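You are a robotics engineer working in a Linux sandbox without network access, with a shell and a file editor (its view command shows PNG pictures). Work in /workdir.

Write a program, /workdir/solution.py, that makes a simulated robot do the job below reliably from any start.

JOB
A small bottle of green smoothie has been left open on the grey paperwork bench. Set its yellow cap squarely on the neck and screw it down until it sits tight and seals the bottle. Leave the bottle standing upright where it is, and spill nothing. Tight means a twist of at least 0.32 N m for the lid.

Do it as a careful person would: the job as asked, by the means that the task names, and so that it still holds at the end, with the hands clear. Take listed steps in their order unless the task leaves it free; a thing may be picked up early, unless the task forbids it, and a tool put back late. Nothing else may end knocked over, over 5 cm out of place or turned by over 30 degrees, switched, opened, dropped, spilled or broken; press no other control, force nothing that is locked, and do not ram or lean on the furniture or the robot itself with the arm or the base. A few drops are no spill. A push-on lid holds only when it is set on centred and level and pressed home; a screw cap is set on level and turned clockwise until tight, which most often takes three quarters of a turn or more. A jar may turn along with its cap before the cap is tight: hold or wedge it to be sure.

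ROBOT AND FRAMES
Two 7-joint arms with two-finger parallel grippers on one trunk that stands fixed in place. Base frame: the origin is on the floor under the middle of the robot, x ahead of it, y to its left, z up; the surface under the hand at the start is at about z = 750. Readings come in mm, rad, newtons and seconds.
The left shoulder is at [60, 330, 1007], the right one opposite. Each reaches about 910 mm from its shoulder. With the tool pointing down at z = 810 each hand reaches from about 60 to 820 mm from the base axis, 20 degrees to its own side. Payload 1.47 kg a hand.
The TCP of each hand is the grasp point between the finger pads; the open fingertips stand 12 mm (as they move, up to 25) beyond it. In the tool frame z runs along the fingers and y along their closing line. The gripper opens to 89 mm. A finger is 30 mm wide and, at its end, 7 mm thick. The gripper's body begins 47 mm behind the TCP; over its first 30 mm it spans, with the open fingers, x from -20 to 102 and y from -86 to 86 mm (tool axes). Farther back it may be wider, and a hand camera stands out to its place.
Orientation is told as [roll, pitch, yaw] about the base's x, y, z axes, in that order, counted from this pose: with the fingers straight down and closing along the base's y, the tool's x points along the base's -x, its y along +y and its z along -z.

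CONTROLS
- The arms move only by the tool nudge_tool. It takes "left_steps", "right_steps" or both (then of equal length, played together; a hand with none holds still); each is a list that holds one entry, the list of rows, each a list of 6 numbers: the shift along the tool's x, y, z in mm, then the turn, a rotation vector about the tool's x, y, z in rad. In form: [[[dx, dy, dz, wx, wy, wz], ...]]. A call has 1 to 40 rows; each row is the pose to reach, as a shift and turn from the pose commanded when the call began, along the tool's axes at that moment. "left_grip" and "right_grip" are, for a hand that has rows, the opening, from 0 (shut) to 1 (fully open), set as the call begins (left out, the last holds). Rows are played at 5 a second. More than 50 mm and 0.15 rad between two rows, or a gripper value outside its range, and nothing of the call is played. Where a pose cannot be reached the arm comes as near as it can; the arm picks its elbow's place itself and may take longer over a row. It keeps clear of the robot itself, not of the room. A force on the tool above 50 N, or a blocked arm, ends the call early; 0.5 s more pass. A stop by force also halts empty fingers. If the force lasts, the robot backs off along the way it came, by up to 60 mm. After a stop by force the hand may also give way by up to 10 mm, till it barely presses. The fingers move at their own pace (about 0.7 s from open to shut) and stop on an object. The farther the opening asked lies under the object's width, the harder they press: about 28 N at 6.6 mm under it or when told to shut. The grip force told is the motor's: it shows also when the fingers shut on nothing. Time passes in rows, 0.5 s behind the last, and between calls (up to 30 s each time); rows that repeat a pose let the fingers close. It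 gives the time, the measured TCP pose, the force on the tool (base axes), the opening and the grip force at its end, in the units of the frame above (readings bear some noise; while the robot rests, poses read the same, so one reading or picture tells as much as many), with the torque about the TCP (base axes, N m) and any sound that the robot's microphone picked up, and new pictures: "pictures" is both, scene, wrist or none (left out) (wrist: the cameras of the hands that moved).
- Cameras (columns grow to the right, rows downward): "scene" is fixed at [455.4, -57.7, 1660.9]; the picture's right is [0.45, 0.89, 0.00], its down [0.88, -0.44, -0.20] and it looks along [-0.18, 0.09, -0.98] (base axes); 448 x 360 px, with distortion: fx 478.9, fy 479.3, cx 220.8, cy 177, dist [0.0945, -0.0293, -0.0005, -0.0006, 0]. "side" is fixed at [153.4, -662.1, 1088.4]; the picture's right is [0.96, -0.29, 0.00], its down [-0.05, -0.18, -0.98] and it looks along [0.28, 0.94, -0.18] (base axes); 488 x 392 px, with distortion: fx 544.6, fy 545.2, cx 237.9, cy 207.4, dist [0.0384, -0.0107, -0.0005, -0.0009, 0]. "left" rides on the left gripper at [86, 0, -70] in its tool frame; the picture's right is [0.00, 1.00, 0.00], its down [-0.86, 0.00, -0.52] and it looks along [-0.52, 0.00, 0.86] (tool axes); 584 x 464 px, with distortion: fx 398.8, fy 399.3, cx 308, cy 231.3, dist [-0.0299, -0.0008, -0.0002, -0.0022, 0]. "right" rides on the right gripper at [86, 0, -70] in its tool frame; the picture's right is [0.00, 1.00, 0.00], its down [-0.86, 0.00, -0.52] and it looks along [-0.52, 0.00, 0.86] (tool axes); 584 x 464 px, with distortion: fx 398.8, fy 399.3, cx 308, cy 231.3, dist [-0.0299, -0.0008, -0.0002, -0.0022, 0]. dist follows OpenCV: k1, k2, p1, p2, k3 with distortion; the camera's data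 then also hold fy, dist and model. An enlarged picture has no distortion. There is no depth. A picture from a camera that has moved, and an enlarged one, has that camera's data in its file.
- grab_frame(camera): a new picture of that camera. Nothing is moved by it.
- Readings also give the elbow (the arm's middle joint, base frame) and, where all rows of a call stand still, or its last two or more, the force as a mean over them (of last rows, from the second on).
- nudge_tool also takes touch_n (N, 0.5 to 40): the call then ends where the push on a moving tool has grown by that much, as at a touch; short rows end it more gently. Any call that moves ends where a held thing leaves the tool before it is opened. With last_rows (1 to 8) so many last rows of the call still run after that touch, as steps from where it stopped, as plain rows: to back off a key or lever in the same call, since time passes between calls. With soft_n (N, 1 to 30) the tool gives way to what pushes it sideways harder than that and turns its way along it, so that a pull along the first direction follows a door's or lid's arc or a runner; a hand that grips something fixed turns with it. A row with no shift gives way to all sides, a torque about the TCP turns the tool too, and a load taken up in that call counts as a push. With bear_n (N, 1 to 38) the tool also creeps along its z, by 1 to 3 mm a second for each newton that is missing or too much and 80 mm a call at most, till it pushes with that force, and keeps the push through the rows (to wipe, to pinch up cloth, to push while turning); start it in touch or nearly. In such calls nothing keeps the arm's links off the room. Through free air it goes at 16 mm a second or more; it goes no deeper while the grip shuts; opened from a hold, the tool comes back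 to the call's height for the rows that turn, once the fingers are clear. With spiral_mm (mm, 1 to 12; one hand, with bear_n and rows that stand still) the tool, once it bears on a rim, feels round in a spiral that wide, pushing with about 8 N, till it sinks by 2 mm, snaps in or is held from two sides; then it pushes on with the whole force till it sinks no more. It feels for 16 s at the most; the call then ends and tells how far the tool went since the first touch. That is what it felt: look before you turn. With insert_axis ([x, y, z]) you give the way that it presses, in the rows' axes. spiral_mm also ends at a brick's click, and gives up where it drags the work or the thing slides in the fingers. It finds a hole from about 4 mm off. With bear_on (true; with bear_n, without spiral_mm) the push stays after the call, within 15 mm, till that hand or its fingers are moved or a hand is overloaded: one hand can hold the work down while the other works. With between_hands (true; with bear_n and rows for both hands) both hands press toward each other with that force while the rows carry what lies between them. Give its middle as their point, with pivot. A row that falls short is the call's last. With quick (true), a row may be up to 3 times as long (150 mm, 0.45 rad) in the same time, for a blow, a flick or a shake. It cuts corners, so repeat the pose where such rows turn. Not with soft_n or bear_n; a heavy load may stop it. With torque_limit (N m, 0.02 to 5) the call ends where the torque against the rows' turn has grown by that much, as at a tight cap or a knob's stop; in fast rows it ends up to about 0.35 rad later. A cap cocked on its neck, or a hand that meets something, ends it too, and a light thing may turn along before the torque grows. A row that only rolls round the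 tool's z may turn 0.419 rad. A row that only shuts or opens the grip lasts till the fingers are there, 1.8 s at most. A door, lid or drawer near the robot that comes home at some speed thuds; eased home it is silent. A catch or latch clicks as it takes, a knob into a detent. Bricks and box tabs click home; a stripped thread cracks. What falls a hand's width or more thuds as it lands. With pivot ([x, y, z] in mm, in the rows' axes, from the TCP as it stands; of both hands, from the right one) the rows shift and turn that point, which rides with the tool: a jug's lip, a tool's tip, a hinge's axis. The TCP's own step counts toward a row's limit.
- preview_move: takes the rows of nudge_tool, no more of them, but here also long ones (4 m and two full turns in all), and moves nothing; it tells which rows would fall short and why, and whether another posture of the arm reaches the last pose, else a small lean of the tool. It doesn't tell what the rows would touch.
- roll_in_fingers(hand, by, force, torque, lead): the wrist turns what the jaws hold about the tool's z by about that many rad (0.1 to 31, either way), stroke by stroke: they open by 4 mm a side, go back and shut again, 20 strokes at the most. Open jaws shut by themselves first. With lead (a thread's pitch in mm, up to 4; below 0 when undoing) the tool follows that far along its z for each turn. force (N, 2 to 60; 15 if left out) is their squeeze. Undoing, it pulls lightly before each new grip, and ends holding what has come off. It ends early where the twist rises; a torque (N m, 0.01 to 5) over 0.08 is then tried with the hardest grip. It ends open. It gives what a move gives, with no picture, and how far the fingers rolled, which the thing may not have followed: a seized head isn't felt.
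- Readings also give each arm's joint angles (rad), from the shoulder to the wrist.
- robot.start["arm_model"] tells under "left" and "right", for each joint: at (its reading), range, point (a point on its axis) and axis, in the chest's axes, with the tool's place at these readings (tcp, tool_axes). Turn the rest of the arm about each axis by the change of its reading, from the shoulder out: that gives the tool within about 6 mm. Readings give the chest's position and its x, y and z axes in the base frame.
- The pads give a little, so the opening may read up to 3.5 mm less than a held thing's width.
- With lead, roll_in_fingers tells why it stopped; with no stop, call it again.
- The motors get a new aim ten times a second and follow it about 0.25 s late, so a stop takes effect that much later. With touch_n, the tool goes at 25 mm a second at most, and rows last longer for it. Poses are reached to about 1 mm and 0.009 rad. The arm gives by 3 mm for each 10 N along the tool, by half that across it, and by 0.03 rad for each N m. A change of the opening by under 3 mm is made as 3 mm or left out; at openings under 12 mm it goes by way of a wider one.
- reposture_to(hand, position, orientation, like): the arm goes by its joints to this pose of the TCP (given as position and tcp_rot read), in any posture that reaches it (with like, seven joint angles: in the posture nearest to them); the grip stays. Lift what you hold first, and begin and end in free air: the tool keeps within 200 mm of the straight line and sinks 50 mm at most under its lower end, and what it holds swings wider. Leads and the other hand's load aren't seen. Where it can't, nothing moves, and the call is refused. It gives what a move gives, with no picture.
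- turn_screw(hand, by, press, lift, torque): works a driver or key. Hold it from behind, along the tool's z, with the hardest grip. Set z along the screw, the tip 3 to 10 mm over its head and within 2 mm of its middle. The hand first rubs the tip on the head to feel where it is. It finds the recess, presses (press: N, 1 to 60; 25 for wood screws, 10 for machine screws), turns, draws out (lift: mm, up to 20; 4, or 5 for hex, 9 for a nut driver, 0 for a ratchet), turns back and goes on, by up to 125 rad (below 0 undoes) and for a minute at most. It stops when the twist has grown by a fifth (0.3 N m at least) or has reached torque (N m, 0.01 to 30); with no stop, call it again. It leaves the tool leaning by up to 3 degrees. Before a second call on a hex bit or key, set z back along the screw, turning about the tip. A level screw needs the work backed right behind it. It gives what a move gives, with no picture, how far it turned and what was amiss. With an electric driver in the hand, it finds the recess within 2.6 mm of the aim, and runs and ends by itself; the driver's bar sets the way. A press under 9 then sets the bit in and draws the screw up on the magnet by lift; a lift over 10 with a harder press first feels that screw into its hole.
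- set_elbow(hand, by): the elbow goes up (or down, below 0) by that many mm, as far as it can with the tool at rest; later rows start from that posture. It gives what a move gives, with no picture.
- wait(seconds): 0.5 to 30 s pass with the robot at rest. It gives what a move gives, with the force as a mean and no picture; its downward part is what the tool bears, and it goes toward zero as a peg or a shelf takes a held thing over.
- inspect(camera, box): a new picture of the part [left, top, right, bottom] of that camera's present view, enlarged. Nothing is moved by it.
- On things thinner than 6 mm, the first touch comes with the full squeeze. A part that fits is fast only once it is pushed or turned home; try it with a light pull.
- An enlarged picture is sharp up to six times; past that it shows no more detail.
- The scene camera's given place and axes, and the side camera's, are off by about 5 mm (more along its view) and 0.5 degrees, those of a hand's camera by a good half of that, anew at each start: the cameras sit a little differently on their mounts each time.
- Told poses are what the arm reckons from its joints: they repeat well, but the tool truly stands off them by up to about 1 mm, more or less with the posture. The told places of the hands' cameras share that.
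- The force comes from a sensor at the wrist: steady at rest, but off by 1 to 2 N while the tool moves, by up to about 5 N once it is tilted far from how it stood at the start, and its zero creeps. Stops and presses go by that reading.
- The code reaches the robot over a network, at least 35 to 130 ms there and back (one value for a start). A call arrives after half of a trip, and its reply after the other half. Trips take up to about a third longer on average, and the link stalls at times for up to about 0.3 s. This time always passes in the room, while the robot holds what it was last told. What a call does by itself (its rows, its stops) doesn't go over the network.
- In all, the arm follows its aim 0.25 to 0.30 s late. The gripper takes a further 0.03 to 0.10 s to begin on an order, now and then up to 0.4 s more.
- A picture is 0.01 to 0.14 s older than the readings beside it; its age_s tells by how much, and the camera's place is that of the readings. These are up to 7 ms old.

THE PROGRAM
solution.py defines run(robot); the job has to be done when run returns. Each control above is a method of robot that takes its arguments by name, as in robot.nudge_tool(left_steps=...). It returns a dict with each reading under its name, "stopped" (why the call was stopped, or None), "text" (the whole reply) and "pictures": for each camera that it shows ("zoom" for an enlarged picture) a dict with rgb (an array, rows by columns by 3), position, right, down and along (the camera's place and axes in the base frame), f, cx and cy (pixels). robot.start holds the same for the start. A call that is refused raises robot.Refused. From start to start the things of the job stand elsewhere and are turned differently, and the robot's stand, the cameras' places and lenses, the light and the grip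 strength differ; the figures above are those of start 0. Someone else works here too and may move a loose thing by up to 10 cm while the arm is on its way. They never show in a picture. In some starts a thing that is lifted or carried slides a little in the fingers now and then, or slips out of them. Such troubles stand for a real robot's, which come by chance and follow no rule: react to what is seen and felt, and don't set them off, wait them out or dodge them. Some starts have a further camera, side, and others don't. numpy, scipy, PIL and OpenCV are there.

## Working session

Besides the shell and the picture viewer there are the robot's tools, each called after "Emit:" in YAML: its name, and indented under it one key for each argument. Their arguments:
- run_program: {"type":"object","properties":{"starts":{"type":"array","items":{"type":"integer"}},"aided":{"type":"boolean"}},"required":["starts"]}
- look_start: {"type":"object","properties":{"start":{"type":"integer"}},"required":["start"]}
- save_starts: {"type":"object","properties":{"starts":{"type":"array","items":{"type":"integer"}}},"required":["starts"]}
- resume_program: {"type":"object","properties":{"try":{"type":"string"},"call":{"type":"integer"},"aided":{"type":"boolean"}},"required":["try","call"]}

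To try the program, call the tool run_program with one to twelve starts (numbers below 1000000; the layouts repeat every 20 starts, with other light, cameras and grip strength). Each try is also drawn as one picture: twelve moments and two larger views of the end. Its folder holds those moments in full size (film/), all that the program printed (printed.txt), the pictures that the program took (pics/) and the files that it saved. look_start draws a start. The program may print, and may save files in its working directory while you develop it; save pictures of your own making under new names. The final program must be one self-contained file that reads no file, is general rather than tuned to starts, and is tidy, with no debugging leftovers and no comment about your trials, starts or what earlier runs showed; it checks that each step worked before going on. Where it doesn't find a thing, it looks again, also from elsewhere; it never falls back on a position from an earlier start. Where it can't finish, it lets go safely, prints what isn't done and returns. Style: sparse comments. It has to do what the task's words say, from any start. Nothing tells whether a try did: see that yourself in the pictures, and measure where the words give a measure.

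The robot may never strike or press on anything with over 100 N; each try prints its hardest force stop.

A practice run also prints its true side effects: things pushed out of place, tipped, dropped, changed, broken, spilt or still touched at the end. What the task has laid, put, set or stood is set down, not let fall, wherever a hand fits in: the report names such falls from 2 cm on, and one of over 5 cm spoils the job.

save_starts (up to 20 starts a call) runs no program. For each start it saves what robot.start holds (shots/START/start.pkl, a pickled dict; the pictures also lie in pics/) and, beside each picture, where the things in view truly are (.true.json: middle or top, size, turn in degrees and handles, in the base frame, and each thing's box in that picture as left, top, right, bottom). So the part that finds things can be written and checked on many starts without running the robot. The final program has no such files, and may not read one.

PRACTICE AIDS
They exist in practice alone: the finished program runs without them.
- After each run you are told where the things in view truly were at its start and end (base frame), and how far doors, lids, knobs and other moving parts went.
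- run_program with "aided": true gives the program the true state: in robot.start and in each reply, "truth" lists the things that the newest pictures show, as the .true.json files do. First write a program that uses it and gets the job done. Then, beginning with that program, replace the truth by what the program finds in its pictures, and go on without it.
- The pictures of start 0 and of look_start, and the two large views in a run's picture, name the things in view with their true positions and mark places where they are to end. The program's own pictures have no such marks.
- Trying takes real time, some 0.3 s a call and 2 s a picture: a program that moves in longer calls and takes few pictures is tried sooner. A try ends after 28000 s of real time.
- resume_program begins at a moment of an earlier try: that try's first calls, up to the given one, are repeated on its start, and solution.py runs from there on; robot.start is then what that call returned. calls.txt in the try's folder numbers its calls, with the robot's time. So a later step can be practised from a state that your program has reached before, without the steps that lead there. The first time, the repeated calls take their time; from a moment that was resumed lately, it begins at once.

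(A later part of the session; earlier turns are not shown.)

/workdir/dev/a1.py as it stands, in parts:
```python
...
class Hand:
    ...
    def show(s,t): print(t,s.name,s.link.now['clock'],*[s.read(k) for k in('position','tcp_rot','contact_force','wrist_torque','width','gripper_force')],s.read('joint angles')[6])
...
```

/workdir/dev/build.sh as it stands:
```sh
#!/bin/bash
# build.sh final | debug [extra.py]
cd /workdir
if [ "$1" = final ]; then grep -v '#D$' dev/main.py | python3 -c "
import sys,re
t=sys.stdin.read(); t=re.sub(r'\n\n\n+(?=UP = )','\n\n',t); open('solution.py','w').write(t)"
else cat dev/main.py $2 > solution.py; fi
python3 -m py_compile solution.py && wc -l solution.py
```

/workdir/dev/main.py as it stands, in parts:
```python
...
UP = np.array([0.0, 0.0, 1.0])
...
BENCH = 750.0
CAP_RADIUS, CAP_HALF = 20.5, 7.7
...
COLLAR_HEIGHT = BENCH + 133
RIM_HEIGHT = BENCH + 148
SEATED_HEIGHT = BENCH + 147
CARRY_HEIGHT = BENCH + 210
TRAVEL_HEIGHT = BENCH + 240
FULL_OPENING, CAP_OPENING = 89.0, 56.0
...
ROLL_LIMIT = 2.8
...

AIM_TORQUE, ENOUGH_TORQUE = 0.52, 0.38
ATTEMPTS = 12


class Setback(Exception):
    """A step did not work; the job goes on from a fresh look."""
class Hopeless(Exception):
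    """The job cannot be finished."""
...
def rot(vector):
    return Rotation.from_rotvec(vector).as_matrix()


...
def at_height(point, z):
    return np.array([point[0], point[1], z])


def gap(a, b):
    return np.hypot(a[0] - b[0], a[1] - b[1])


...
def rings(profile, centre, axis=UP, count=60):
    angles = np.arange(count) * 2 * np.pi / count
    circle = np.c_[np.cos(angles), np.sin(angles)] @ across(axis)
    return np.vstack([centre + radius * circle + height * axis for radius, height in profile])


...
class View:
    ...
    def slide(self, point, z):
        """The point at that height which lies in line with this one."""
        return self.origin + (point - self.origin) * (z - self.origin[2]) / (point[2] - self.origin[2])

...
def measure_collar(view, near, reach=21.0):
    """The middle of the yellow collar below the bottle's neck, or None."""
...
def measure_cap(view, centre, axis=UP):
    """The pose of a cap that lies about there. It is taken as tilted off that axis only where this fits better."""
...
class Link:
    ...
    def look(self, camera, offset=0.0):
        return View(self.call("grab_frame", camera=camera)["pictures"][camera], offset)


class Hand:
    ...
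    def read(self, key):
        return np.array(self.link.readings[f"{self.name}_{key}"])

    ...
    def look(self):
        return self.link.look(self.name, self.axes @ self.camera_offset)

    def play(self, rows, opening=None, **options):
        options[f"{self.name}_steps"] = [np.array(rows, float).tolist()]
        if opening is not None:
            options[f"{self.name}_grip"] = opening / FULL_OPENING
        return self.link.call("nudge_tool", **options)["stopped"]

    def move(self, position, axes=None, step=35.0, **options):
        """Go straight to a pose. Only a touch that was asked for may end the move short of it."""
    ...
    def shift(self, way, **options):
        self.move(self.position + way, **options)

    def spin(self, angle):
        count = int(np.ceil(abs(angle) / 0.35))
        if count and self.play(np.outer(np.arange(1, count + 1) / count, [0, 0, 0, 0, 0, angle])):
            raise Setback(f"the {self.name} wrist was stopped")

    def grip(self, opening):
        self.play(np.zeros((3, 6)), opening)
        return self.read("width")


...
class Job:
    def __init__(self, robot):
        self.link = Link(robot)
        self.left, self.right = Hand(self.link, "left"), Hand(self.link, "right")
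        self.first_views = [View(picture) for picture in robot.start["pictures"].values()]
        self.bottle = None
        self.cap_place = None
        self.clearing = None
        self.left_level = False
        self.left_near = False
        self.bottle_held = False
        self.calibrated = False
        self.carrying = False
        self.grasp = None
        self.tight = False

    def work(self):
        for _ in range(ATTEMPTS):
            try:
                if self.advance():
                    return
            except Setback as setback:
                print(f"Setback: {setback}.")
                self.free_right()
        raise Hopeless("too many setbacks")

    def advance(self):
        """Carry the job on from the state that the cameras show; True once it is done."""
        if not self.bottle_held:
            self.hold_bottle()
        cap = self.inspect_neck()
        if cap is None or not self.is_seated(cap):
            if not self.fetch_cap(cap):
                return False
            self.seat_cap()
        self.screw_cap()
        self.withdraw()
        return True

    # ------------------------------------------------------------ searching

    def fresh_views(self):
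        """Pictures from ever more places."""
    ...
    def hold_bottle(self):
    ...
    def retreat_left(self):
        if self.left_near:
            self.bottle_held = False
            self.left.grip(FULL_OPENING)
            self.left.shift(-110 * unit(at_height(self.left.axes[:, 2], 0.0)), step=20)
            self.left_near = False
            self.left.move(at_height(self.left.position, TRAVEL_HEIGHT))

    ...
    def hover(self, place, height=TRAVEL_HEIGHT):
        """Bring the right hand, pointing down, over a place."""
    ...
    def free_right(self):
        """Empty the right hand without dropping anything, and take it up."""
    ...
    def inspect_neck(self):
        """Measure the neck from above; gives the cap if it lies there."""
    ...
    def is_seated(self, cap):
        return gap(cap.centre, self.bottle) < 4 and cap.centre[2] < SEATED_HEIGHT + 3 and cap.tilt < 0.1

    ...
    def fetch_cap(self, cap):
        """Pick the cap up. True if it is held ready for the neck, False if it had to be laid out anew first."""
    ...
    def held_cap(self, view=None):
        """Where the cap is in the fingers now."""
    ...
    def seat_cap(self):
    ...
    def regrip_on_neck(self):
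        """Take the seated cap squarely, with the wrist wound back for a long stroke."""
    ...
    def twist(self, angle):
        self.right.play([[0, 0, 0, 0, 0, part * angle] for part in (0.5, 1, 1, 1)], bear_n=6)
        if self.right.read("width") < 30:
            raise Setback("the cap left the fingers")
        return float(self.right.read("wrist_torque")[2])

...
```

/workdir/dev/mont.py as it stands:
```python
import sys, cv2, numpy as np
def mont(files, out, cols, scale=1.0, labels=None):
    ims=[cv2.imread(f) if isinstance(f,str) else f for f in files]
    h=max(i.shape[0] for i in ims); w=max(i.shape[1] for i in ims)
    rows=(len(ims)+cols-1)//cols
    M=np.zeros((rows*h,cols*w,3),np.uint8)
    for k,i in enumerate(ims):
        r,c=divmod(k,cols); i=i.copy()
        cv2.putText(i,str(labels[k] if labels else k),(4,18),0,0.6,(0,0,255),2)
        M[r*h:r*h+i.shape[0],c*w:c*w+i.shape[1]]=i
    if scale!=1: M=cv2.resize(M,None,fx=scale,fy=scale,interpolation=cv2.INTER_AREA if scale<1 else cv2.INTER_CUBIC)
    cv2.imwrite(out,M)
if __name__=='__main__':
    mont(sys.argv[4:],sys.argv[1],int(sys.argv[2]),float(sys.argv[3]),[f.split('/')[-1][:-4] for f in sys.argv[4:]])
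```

```bash
cd /workdir; sed -n 450,900p dev/main.py
```

```text
            except Setback as setback:
                print(f"Setback: {setback}.")
                self.free_right()
        raise Hopeless("too many setbacks")

    def advance(self):
        """Carry the job on from the state that the cameras show; True once it is done."""
        if not self.bottle_held:
            self.hold_bottle()
        cap = self.inspect_neck()
        if cap is None or not self.is_seated(cap):
            if not self.fetch_cap(cap):
                return False
            self.seat_cap()
        self.screw_cap()
        self.withdraw()
        return True

    # ------------------------------------------------------------ searching

    def fresh_views(self):
        """Pictures from ever more places."""
        yield self.link.look("scene")
        self.park_left()
        yield self.link.look("scene")
        for y in (-150, 100, -400, 280):
            self.hover([330, y], TRAVEL_HEIGHT + 110)
            self.right.spin(-2.4 - self.right.roll)
            yield self.right.look()
        self.hover([330, -350], TRAVEL_HEIGHT + 110)
        yield self.link.look("scene")

    def find_bottle(self):
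        sightings = [item for view in self.first_views for item in spot_bottle(view)] if self.bottle is None else []
        views = self.fresh_views()
        while not sightings:
            view = next(views, None)
            if view is None:
                raise Hopeless("the bottle is not to be seen")
            sightings = spot_bottle(view)
        self.bottle = max(sightings, key=lambda item: item[0])[1]
        print("   bottle", self.bottle, ["%.2f" % s for s, _ in sightings])  #D

    def cap_sightings(self):
        if self.first_views:
            sightings = [item for view in self.first_views for item in spot_caps(view, self.bottle)]
            self.first_views = []
            self.cap_place = max(sightings, key=lambda item: item[0])[1] if sightings else None
        if self.cap_place is not None:
            yield self.cap_place
        for view in self.fresh_views():
            yield from (place for _, place in spot_caps(view, self.bottle)[:2])

    def find_cap(self):
        for place in self.cap_sightings():
            if place[1] > self.bottle[1] + 25:
                self.park_left()
            self.hover(place)
            view = self.right.look()
            for _, seen in spot_caps(view, self.bottle)[:3]:
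                cap = measure_loose_cap(view, seen)
                if cap is not None and cap.centre[2] < BENCH + 60:
                    self.cap_place = cap.centre
                    if self.clearing is None:
                        self.clearing = cap.centre.copy()
                    return cap
        raise Hopeless("the cap is not to be seen")

    # ------------------------------------------------------------ the left hand

    def hold_bottle(self):
        self.retreat_left()
        if self.right.position[1] > -40 and self.bottle is not None:
            self.hover([380, -200])
        self.find_bottle()
        for _ in range(4):
            if self.approach_bottle():
                break
        else:
            raise Setback("the bottle keeps moving")
        self.left.grip(60)
        width = self.left.grip(0)
        collar = measure_collar(self.left.look(), self.bottle)
        print("   held", width, self.left.read("gripper_force"), self.left.read("contact_force"))  #D
        if not 47 < width < 60 or collar is None:
            raise Setback("the left hand does not hold the bottle")
        self.bottle, self.bottle_held = collar, True

    def approach_bottle(self):
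        """Bring the open left hand round the bottle from the side; False if the bottle was not where it had been."""
        axes = pointing_level(np.radians(np.interp(self.bottle[0], [300, 500], [-118, -95])))
        ahead = unit(at_height(axes[:, 2], 0.0))
        self.retreat_left()
        self.fly_left(at_height(self.bottle, TRAVEL_HEIGHT) - 180 * ahead, axes)
        stages = [(180, TRAVEL_HEIGHT, 45), (125, HOLD_HEIGHT + 45, 15), (65, HOLD_HEIGHT, 11), (5, HOLD_HEIGHT, 11)]
        for standoff, height, leeway in stages:
            if height < TRAVEL_HEIGHT:
                self.left_near = True
                self.left.move(at_height(self.bottle, height) - standoff * ahead, axes, step=30 if standoff > 50 else 12)
            view = self.left.look()
            collar = measure_collar(view, self.bottle)
            for _, place in spot_bottle(view)[:1] if collar is None else []:
                collar = measure_collar(view, place)
                collar = place if collar is None and height == TRAVEL_HEIGHT else collar
            if collar is None:
                self.retreat_left()
                self.find_bottle()
                return False
            moved, self.bottle = gap(collar, self.bottle), collar
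            if moved > leeway:
                return False
        self.left.move(at_height(self.bottle, HOLD_HEIGHT) - 5 * ahead, axes, step=5)
        return True

    def fly_left(self, position, axes):
        if self.left_level:
            self.left.move(position, axes)
        else:
            orientation = Rotation.from_matrix(axes @ DOWN).as_euler("xyz")
            self.link.call("reposture_to", hand="left", position=position.tolist(), orientation=orientation.tolist(),
                           like=SIDE_POSTURE)
            self.left_level = True

    def retreat_left(self):
        if self.left_near:
            self.bottle_held = False
            self.left.grip(FULL_OPENING)
            self.left.shift(-110 * unit(at_height(self.left.axes[:, 2], 0.0)), step=20)
            self.left_near = False
            self.left.move(at_height(self.left.position, TRAVEL_HEIGHT))

    def park_left(self):
        self.retreat_left()
        if self.left.position[1] < 480:
            self.fly_left(np.array([420.0, 520.0, TRAVEL_HEIGHT + 30]), pointing_level(np.radians(-105)))

    # ------------------------------------------------------------ the right hand

    def hover(self, place, height=TRAVEL_HEIGHT):
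        """Bring the right hand, pointing down, over a place."""
        right = self.right
        if right.position[2] < CARRY_HEIGHT - 10:
            right.shift(-right.axes[:, 2] * min(200, (CARRY_HEIGHT - right.position[2]) / -right.axes[2, 2]))
        if right.axes[2, 2] > -0.99:
            right.move(at_height(right.position, max(right.position[2], CARRY_HEIGHT)), pointing_down(right.yaw))
        if abs(right.roll) > 2.6 and gap(place, right.position) > 30:
            right.spin(np.clip(right.roll, -2.4, 2.4) - right.roll)
        right.move(at_height(place, height), pointing_down(right.yaw))

    def free_right(self):
        """Empty the right hand without dropping anything, and take it up."""
        try:
            if self.carrying and self.right.read("width") > 30:
                self.put_in_clearing()
            self.carrying = False
            self.right.grip(CAP_OPENING)
            self.hover(self.right.position)
        except Setback as setback:
            print(f"Setback: {setback}.")

    def inspect_neck(self):
        """Measure the neck from above; gives the cap if it lies there."""
        right = self.right
        self.hover(self.bottle, CARRY_HEIGHT + 5)
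        if not self.calibrated:
            right.grip(CAP_OPENING)
            self.calibrate()
            return None
        view = right.look()
        mouth = view.region(view.outline(rings([(12, 0)], at_height(self.bottle, RIM_HEIGHT + 5))))
        if np.mean(view.yellow[mouth] > 0.28) > 0.5:
            cap = measure_cap(view, at_height(self.bottle, SEATED_HEIGHT + 3))
            if cap.fit > 0.45:
                return cap
        collar = measure_collar(view, self.bottle)
        if collar is None:
            self.bottle_held = False
            raise Setback("the neck is not to be seen")
        self.bottle = view.slide(collar, COLLAR_HEIGHT)
        return None

    def calibrate(self):
        """Views of the collar from three sides tell its place and how the right camera sits on its mount."""
        right = self.right
        rolls = (-2.1, 0.0, 2.1) if right.roll < 0 else (2.1, 0.0, -2.1)
        sightings = []
        for roll in rolls:
            right.spin(roll - right.roll)
            view = right.look()
            collar = measure_collar(view, self.bottle)
            if collar is not None:
                sightings.append((view, collar, right.axes))
        if len(sightings) < 2:
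            self.bottle_held = False
            raise Setback("the neck is not to be seen")
        height = np.mean([collar[2] for _, collar, _ in sightings])
        matrix = np.vstack([np.c_[np.eye(3)[:, :2], -axes] for _, _, axes in sightings])
        seen = np.concatenate([view.slide(collar, height) - COLLAR_HEIGHT * UP for view, collar, _ in sightings])
        solution = np.linalg.lstsq(matrix, seen, rcond=None)[0]
        print("   calibration", solution, "misfit", matrix @ solution - seen)  #D
        if np.abs(matrix @ solution - seen).max() > 2.5:
            raise Setback("the views of the neck disagree")
        self.bottle = at_height(solution, COLLAR_HEIGHT)
        right.camera_offset = right.camera_offset + solution[2:]
        self.calibrated = True

    def is_seated(self, cap):
        return gap(cap.centre, self.bottle) < 4 and cap.centre[2] < SEATED_HEIGHT + 3 and cap.tilt < 0.1

    def plan_grasp(self, cap):
        """The (spin, lean) at which the hovering right hand has room round the cap, or None."""
        right = self.right
        bottle = rings([(28 if z < LIQUID_HEIGHT + 20 else 22, z) for z in np.linspace(BENCH, RIM_HEIGHT, 16)],
                       at_height(self.bottle, 0.0), count=24)
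        points = hand_points(self.left.position, self.left.axes)
        if cap.centre[2] < COLLAR_HEIGHT:
            points = np.vstack([points, bottle])
        if cap.on_edge:
            spins = right.yaw - np.arctan2(cap.axis[1], cap.axis[0]) + np.pi * np.arange(-3, 4)
        else:
            spins = np.arange(-60, 61) * 0.1
        options = []
        for spin in spins[np.abs(right.roll + spins) < ROLL_LIMIT]:
            for lean in (0.0, 0.35, 0.55):
                axes = pointing_down(right.yaw - spin, lean)
                room = clearance(cap.centre - axes @ grasp_point(cap, lean), axes, points)
                if room > 8:
                    options.append((min(room, 22) - abs(spin) - 60 * lean, spin, lean, room))
        print("   plan", max(options) if options else None, "gap %.0f" % gap(cap.centre, self.bottle))  #D
        return max(options)[1:3] if options else None

    def fetch_cap(self, cap):
        """Pick the cap up. True if it is held ready for the neck, False if it had to be laid out anew first."""
        cap = cap or self.find_cap()
        self.hover(cap.centre)
        plan = self.plan_grasp(cap)
        if (plan is None or plan[1] > 0) and self.left_near and cap.centre[2] < COLLAR_HEIGHT:
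            self.park_left()
            plan = self.plan_grasp(cap)
        if plan is None:
            raise Hopeless("there is no room for the hand round the cap")
        spin, lean = plan
        yaw = self.right.yaw - spin
        self.right.spin(spin)
        cap = self.take(cap, yaw, lean)
        if self.bottle_held and cap.upright and lean == 0:
            return True
        self.put_in_clearing()
        if not cap.upright and not cap.on_edge:
            self.turn_over()
        return False

    def take(self, cap, yaw, lean, stages=(170, 70, 20)):
        """Go down onto the cap, looking at each stage, and grip it; gives the cap as it lay."""
        right, axes = self.right, pointing_down(yaw, lean)
        for back in stages:
            target = cap.centre - axes @ (grasp_point(cap, lean) + back * UP)
            if target[2] > TRAVEL_HEIGHT:
                continue
            right.move(target, axes, step=30, opening=CAP_OPENING)
            view = right.look()
            seen = measure_cap(view, cap.centre, cap.axis)
            print("      take", back, seen.centre, seen.axis, "%.2f" % seen.fit)  #D
            if seen.fit < 0.45 or np.linalg.norm(seen.centre - cap.centre) > 12:
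                raise Setback("the cap is no longer where it was")
            if back == stages[-1] and not seen.on_edge:
                seen = tell_way_up(view, seen)
            cap = seen._replace(centre=at_height(seen.centre, max(seen.centre[2], BENCH + CAP_HALF)))
        right.move(cap.centre - axes @ grasp_point(cap, lean), axes, step=5, touch_n=6)
        width = right.grip(0)
        print("   gripped", right.position, width, right.read("gripper_force"), right.read("contact_force"))  #D
        if not 36 < width < 45:
            raise Setback("the fingers missed the cap")
        self.carrying = True
        self.grasp = self.in_fingers(cap)
        return cap

    def in_fingers(self, cap):
        """A held cap's pose in the tool's frame; the fingers centre it and square it along their closing line."""
        axes, plane = self.right.axes, np.array([1.0, 0.0, 1.0])
        return Cap((cap.centre - self.right.position) @ axes * plane, unit(cap.axis @ axes * plane), cap.fit)

    def held_cap(self, view=None):
        """Where the cap is in the fingers now."""
        right = self.right
        if right.read("width") < 30:
            raise Setback("the cap slipped out of the fingers")
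        seen = measure_cap(view or right.look(), right.position + right.axes @ self.grasp.centre,
                           right.axes @ self.grasp.axis)
        now = self.in_fingers(seen)
        if seen.fit > 0.45 and (np.linalg.norm(now.centre - self.grasp.centre) > 1.6 or now.axis @ self.grasp.axis < 0.997):
            self.grasp = now
        print("      held", self.grasp.centre, self.grasp.axis, "seen", now.centre, "%.2f" % seen.fit)  #D
        return Cap(right.position + right.axes @ self.grasp.centre, right.axes @ self.grasp.axis, seen.fit)

    def set_down(self, place, axes):
        """Lower the held cap onto the bench with the hand at these axes, and let go."""
        right = self.right
        right.move(at_height(place, BENCH + 45) - axes @ self.grasp.centre, axes, step=30)
        self.held_cap()
        right.shift(-45 * UP, step=3, touch_n=3)
        cap = self.held_cap()
        right.grip(CAP_OPENING)
        self.carrying, self.cap_place = False, cap.centre
        right.shift(-30 * right.axes[:, 2], step=15)
        return cap

    def put_in_clearing(self):
        """Lay the held cap flat on the free bench to the right of the bottle."""
        right = self.right
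        place = np.array([self.clearing[0], min(self.clearing[1], self.bottle[1] - 250), BENCH])
        self.hover(right.position, CARRY_HEIGHT)
        self.hover(place, CARRY_HEIGHT)
        right.spin((right.yaw + np.pi / 2 + right.roll + np.pi) % (2 * np.pi) - np.pi - right.roll)
        self.held_cap()
        x, _, z = self.grasp.axis * np.sign(self.grasp.axis[2])
        lean = np.arctan2(x, z)
        if not LEAN_AWAY <= lean <= LEAN_TOWARD_CAMERA:
            lean = LEAN_TOWARD_CAMERA if 0 < lean < 0.9 else LEAN_AWAY
        self.set_down(place, pointing_down(right.yaw, lean))

    def turn_over(self):
        """Turn a cap in the clearing over in two quarter turns, standing it on its edge between them."""
        right = self.right
        yaw = right.yaw
        cap = Cap(at_height(self.cap_place, BENCH + CAP_HALF), -UP, 1.0)
        for _ in range(2):
            self.take(cap, yaw, LEAN_TOWARD_CAMERA, stages=(50, 20))
            right.shift(40 * UP)
            cap = self.set_down(cap.centre, pointing_down(yaw, LEAN_AWAY))

    def seat_cap(self):
        right = self.right
        self.hover(right.position, CARRY_HEIGHT)
        self.held_cap()
        self.hover(self.bottle, CARRY_HEIGHT)
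        for _ in range(3):
            for above in (6, 4):
                view = right.look()
                cap = self.held_cap(view)
                if cap.fit < 0.45 or cap.tilt > 0.2 or abs(self.grasp.centre[0]) > 9 or self.grasp.centre[2] < 11:
                    raise Setback("the cap sits badly in the fingers")
                if above == 6:
                    collar = measure_collar(view, self.bottle, reach=6.0)
                    self.bottle = self.bottle if collar is None else (self.bottle + view.slide(collar, COLLAR_HEIGHT)) / 2
                axes = rot(np.cross(cap.axis, UP)) @ right.axes
                right.move(at_height(self.bottle, RIM_HEIGHT + CAP_HALF + above) - axes @ self.grasp.centre, axes, step=10)
            right.shift((SEATED_HEIGHT - 3 - self.held_height()) * UP, step=2, touch_n=3)
            print("   touch %.1f" % self.held_height(), right.read("contact_force"))  #D
            if self.held_height() > SEATED_HEIGHT + 2.5:
                right.play(np.zeros((4, 6)), bear_n=8, spiral_mm=4)
                print("   spiral %.1f" % self.held_height(), right.position, right.read("contact_force"))  #D
            if self.held_cap().centre[2] < SEATED_HEIGHT + 2.5:
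                self.carrying = False
                return
            self.hover(right.position, CARRY_HEIGHT)
        raise Setback("the cap does not go onto the neck")

    def held_height(self):
        return (self.right.position + self.right.axes @ self.grasp.centre)[2]

    def regrip_on_neck(self):
        """Take the seated cap squarely, with the wrist wound back for a long stroke."""
        right = self.right
        right.grip(CAP_OPENING - 3)
        right.move(at_height(right.position, max(right.position[2], SEATED_HEIGHT + 50)), pointing_down(right.yaw))
        right.spin(-ROLL_LIMIT - right.roll)
        cap = measure_cap(right.look(), at_height(self.bottle, SEATED_HEIGHT))
        print("   on neck", cap.centre, cap.axis, "%.2f" % cap.fit, self.bottle)  #D
        if cap.fit < 0.45 or not self.is_seated(cap):
            raise Setback("the cap does not sit squarely on the neck")
        axes = pointing_down(right.yaw)
        right.move(cap.centre + (GRIP_DEPTH + 15) * UP, axes, step=10)
        right.move(cap.centre + GRIP_DEPTH * UP, axes, step=5, touch_n=6)
        if not 36 < right.grip(0) < 45:
            raise Setback("the fingers missed the cap on the neck")

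    def twist(self, angle):
        self.right.play([[0, 0, 0, 0, 0, part * angle] for part in (0.5, 1, 1, 1)], bear_n=6)
        if self.right.read("width") < 30:
            raise Setback("the cap left the fingers")
        return float(self.right.read("wrist_torque")[2])

    def screw_cap(self):
        right = self.right
        self.regrip_on_neck()
        zero = self.twist(0.0)
        torques = [0.0]
        while torques[-1] < AIM_TORQUE and right.roll < ROLL_LIMIT:
            torques.append(self.twist(0.3 if torques[-1] < 0.08 else 0.08) - zero)
            if torques[-1] > 0.08: print("   twist", right.roll, right.position, right.read("contact_force"), "%.3f" % torques[-1])  #D
            if len(torques) > 5 and 0.15 < torques[-5] and torques[-1] < torques[-5] + 0.04:
                break
        if max(torques) < ENOUGH_TORQUE:
            raise Setback("the cap is not tight yet")
        self.tight = True
        print(f"The cap is tight at {max(torques):.2f} N m.")

    def withdraw(self):
        self.right.grip(CAP_OPENING)
        self.hover(self.right.position)
        self.retreat_left()


def run(robot):
    job = Job(robot)
    try:
        job.work()
    except Hopeless as reason:
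        job.free_right()
        job.retreat_left()
        print(f"Not done: the cap is not screwed tight, as {reason}.")
```

```bash
cd /workdir; cat runs/*/printed.txt runs/*/log.txt 2>/dev/null | grep -a '^   !' | sed -E 's/^   ! [0-9]+ //; s/[0-9]+(\.[0-9]+)?/N/g' | sort | uniq -c | sort -rn | head -20; cat runs/*/printed.txt runs/*/log.txt 2>/dev/null | grep -a 'on neck' | head -20; cat dev/x1.py; ls runs | tail -30
```

```text
     42 nudge_tool stopped in row N (right hand): the force on the tool changed by as much as  []
     17 nudge_tool stopped in row N (right hand): the force on the tool changed by as much as []
      4 nudge_tool stopped in row N (right hand): it sank and bears again, or is held from two []
      2 nudge_tool stopped in row N (right hand): the force on the tool changed by as much as was asked; the  ["stopped in row N (right hand): the force on the tool changed by as much as was asked; the commanded pose now lies on the row's line, as far along as the tool got"]
      2 nudge_tool stopped in row N (right hand): it sank and bears again, or is held from two sides; the com ['stopped in row N (right hand): it sank and bears again, or is held from two sides; the commanded pose is now the measured one']
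      1 nudge_tool stopped in row N (right hand): the held thing left the tool; the commanded  []
   on neck [484.52  31.62 898.4 ] [0. 0. 1.] 0.92 [484.8   32.41 880.25]
   on neck [441.63  21.93 897.45] [ 0. -0.  1.] 0.92 [441.03  23.89 879.58]
   on neck [492.88 117.8  896.72] [-0. -0.  1.] 0.92 [492.65 120.07 883.  ]
   on neck [450.57  68.07 896.36] [0. 0. 1.] 0.91 [448.63  66.57 883.  ]


def run(robot):
    j = Job(robot); r = j.right
    j.hold_bottle(); j.inspect_neck()
    cap = j.find_cap(); j.hover(cap.centre); spin, lean = j.plan_grasp(cap); yaw = r.yaw - spin; r.spin(spin)
    j.take(cap, yaw, lean); j.put_in_clearing(); print("in clearing", j.link.calls, r.position, r.read("joint angles"))
    j.turn_over()
    print("turned", j.link.calls, r.position, r.read("joint angles"))
    j.work()
002_start4
003_start4
004_start4
005_start4
006_start4
007_start4
008_start0
008_start1
008_start10
008_start2
008_start3
008_start5
008_start6
008_start7
008_start8
008_start9
009_start20
009_start21
010_start2
011_start13
011_start18
011_start4
012_start0
012_start18
012_start3
012_start4
```

```bash
cd /workdir; python3 dev/mont.py /tmp/sc.png 5 0.7 $(for i in $(seq 0 19); do ls shots/$i/pics/*scene.png | head -1; done); ls shots/0/pics
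```

```text
000_left.json
000_left.png
000_left.true.json
000_right.json
000_right.png
000_right.true.json
000_scene.json
000_scene.png
000_scene.true.json
000_side.json
000_side.png
000_side.true.json
```

View /tmp/sc.png

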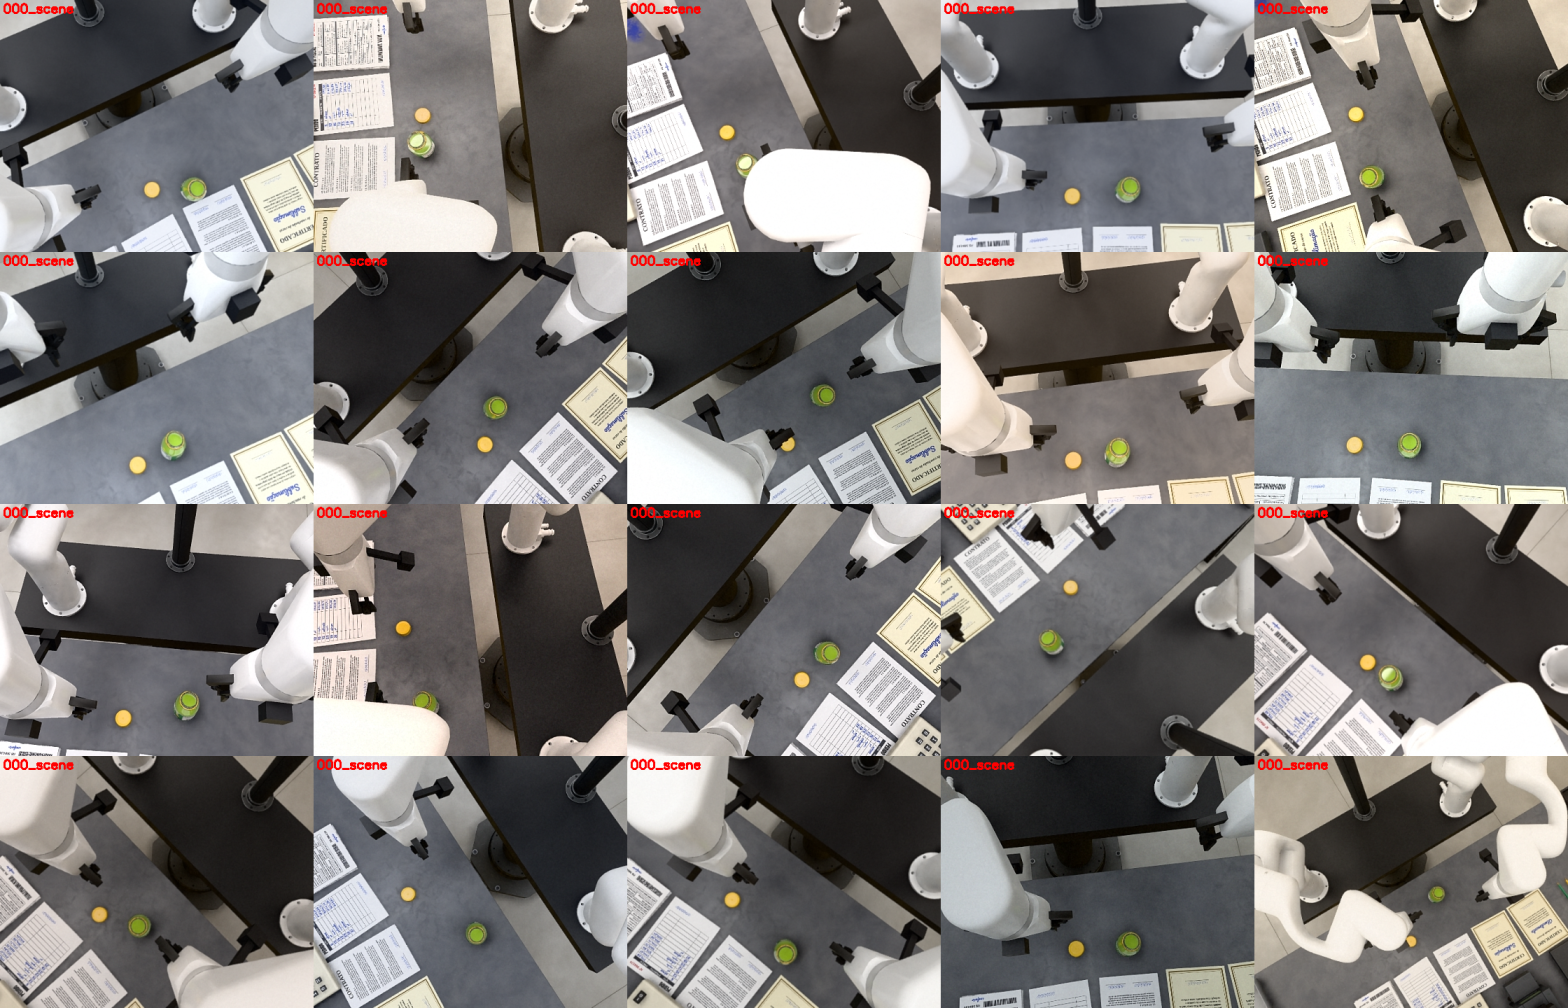

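```bash
cd /workdir; cp dev/main.py dev/main_v1.py; python3 - <<'EOF'
p='dev/main.py'
t=open(p).read()
def rep(a,b,n=1):
    global t
    assert t.count(a)==n,(a,t.count(a))
    t=t.replace(a,b)

rep('''SEATED_HEIGHT = BENCH + 147
''','''SEATED_HEIGHT, SEATED_LEEWAY = BENCH + 147, 4.5
''')
rep('''AIM_TORQUE, ENOUGH_TORQUE = 0.52, 0.38
''','''AIM_TORQUE, ENOUGH_TORQUE = 0.52, 0.38
LEAST_TURN = 2.4
''')
rep('''        self.grasp = None
        self.tight = False

    def work(self):
        for _ in range(ATTEMPTS):
            try:
                if self.advance():
                    return
            except Setback as setback:
                print(f"Setback: {setback}.")
                self.free_right()
        raise Hopeless("too many setbacks")

    def advance(self):
        """Carry the job on from the state that the cameras show; True once it is done."""
        if not self.bottle_held:
            self.hold_bottle()
        cap = self.inspect_neck()
        if cap is None or not self.is_seated(cap):
            if not self.fetch_cap(cap):
                return False
            self.seat_cap()
        self.screw_cap()
        self.withdraw()
        return True
''','''        self.grasp = None
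        self.turned = 0.0
        self.crooked = False
        self.torque = None

    def work(self):
        for _ in range(ATTEMPTS):
            try:
                if self.torque is None:
                    self.advance()
                if self.torque is not None:
                    return self.withdraw()
            except (Setback, ArithmeticError, ValueError, cv2.error) as setback:
                print(f"Setback: {setback}.")
                if not isinstance(setback, Setback): import traceback; print(traceback.format_exc())  #D
                self.free_right()
        raise Hopeless("there were too many setbacks")

    def advance(self):
        """Carry the job on from the state that the cameras show."""
        if not self.bottle_held:
            self.hold_bottle()
        cap = self.inspect_neck()
        if cap is None or self.crooked or not self.is_seated(cap):
            if not self.fetch_cap(cap):
                return
            self.seat_cap()
        self.screw_cap()
''')
rep('''        return gap(cap.centre, self.bottle) < 4 and cap.centre[2] < SEATED_HEIGHT + 3 and cap.tilt < 0.1
''','''        return gap(cap.centre, self.bottle) < 5 and cap.centre[2] < SEATED_HEIGHT + SEATED_LEEWAY and cap.tilt < 0.1
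''')
rep('''        place = np.array([self.clearing[0], min(self.clearing[1], self.bottle[1] - 250), BENCH])
''','''        x, y, _ = self.bottle if self.clearing is None else self.clearing
        place = np.array([x, min(y, self.bottle[1] - 250), BENCH])
''')
a=t.index('    def seat_cap(self):'); b=t.index('    def regrip_on_neck(self):')
t=t[:a]+'''    def seat_cap(self):
        right = self.right
        self.hover(right.position, CARRY_HEIGHT)
        self.held_cap()
        for _ in range(2):
            self.hover(self.bottle, CARRY_HEIGHT)
            self.aim_at_neck()
            if self.feel_for_neck():
                self.carrying, self.crooked, self.turned = False, False, 0.0
                return
        self.calibrated = False
        raise Setback("the cap does not go onto the neck")

    def aim_at_neck(self):
        """Bring the held cap level to just above the rim."""
        right = self.right
        for above in (6, 4):
            view = right.look()
            cap = self.held_cap(view)
            if cap.fit < 0.45 or cap.tilt > 0.2 or abs(self.grasp.centre[0]) > 9 or self.grasp.centre[2] < 11:
                raise Setback("the cap sits badly in the fingers")
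            if above == 6:
                collar = measure_collar(view, self.bottle, reach=6.0)
                self.bottle = self.bottle if collar is None else (self.bottle + view.slide(collar, COLLAR_HEIGHT)) / 2
            axes = rot(np.cross(cap.axis, UP)) @ right.axes
            right.move(at_height(self.bottle, RIM_HEIGHT + CAP_HALF + above) - axes @ self.grasp.centre, axes, step=10)

    def feel_for_neck(self):
        """Touch down lightly at the aim, then on rings round it, till the cap sinks over the rim; True if it did."""
        right = self.right
        offsets = np.vstack([np.zeros(3), rings([(1.5, 0)], 0, count=6), rings([(3.0, 0)], 0, count=12)])
        for step in np.diff(offsets, axis=0, append=offsets[:1]):
            right.shift((SEATED_HEIGHT - 3 - self.held_height()) * UP, step=2, touch_n=3)
            print("   touch %.1f" % self.held_height(), right.position, right.read("contact_force"), right.read("wrist_torque"))  #D
            if self.held_height() < SEATED_HEIGHT + SEATED_LEEWAY:
                return self.held_cap().centre[2] < SEATED_HEIGHT + SEATED_LEEWAY
            right.shift(step + 3 * UP)
        return False

    def held_height(self):
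        if self.right.read("width") < 30:
            raise Setback("the cap slipped out of the fingers")
        return (self.right.position + self.right.axes @ self.grasp.centre)[2]

'''+t[b:]
a=t.index('    def twist(self, angle):')
t=t[:a]+'''    def twist(self, angle):
        """Turn the cap clockwise under a light push; gives the torque about the neck."""
        stopped = self.right.play([[0, 0, 0, 0, 0, part * angle] for part in (0.5, 1, 1, 1)], bear_n=6)
        if stopped or self.right.read("width") < 30:
            raise Setback(f"the turning was cut short ({stopped or 'the cap left the fingers'})")
        self.turned += angle
        return float(self.right.read("wrist_torque")[2])

    def screw_cap(self):
        right = self.right
        self.regrip_on_neck()
        zero = self.twist(0.0)
        torques = [0.0]
        while torques[-1] < AIM_TORQUE and right.roll < ROLL_LIMIT:
            torques.append(self.twist(0.3 if torques[-1] < 0.08 else 0.08) - zero)
            if torques[-1] > 0.08: print("   twist %.2f %.2f" % (self.turned, right.roll), right.position, right.read("contact_force"), "%.3f" % torques[-1])  #D
            if torques[-1] > 0.2 and self.turned < LEAST_TURN:
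                self.crooked = True
                right.spin(-ROLL_LIMIT - right.roll)
                raise Setback("the cap binds too early")
            if len(torques) > 5 and 0.15 < torques[-5] and torques[-1] < torques[-5] + 0.04:
                break
        if max(torques) < ENOUGH_TORQUE:
            raise Setback("the cap is not tight yet")
        self.torque = max(torques)

    def withdraw(self):
        """Take both hands away; True if the capped bottle is then seen to stand as it did."""
        self.right.grip(CAP_OPENING)
        self.hover(self.right.position, CARRY_HEIGHT)
        self.retreat_left()
        cap = measure_cap(self.right.look(), at_height(self.bottle, SEATED_HEIGHT - 3))
        print("   end", cap.centre, cap.axis, "%.2f" % cap.fit, self.bottle)  #D
        self.hover(self.bottle - [0, 120, 0], TRAVEL_HEIGHT + 50)
        return cap.fit > 0.45 and cap.tilt < 0.1 and gap(cap.centre, self.bottle) < 20

    def let_go(self):
        self.free_right()
        try:
            self.retreat_left()
        except Setback as setback:
            print(f"Setback: {setback}.")


def run(robot):
    import sys; sys.stdout = open("log.txt", "w", buffering=1)  #D
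    job = Job(robot)
    try:
        standing = job.work()
    except Hopeless as reason:
        job.let_go()
        undone = "the cap is not screwed tight" if job.torque is None else "the hands are not clear of the capped bottle"
        print(f"Not done: {undone}, as {reason}.")
        return
    print(f"The cap is screwed tight at {job.torque:.2f} N m.")
    if not standing:
        print("Not confirmed: the last picture does not show the capped bottle upright in its place.")
'''
open(p,'w').write(t)
EOF
dev/build.sh debug
```

```text
902 solution.py
```

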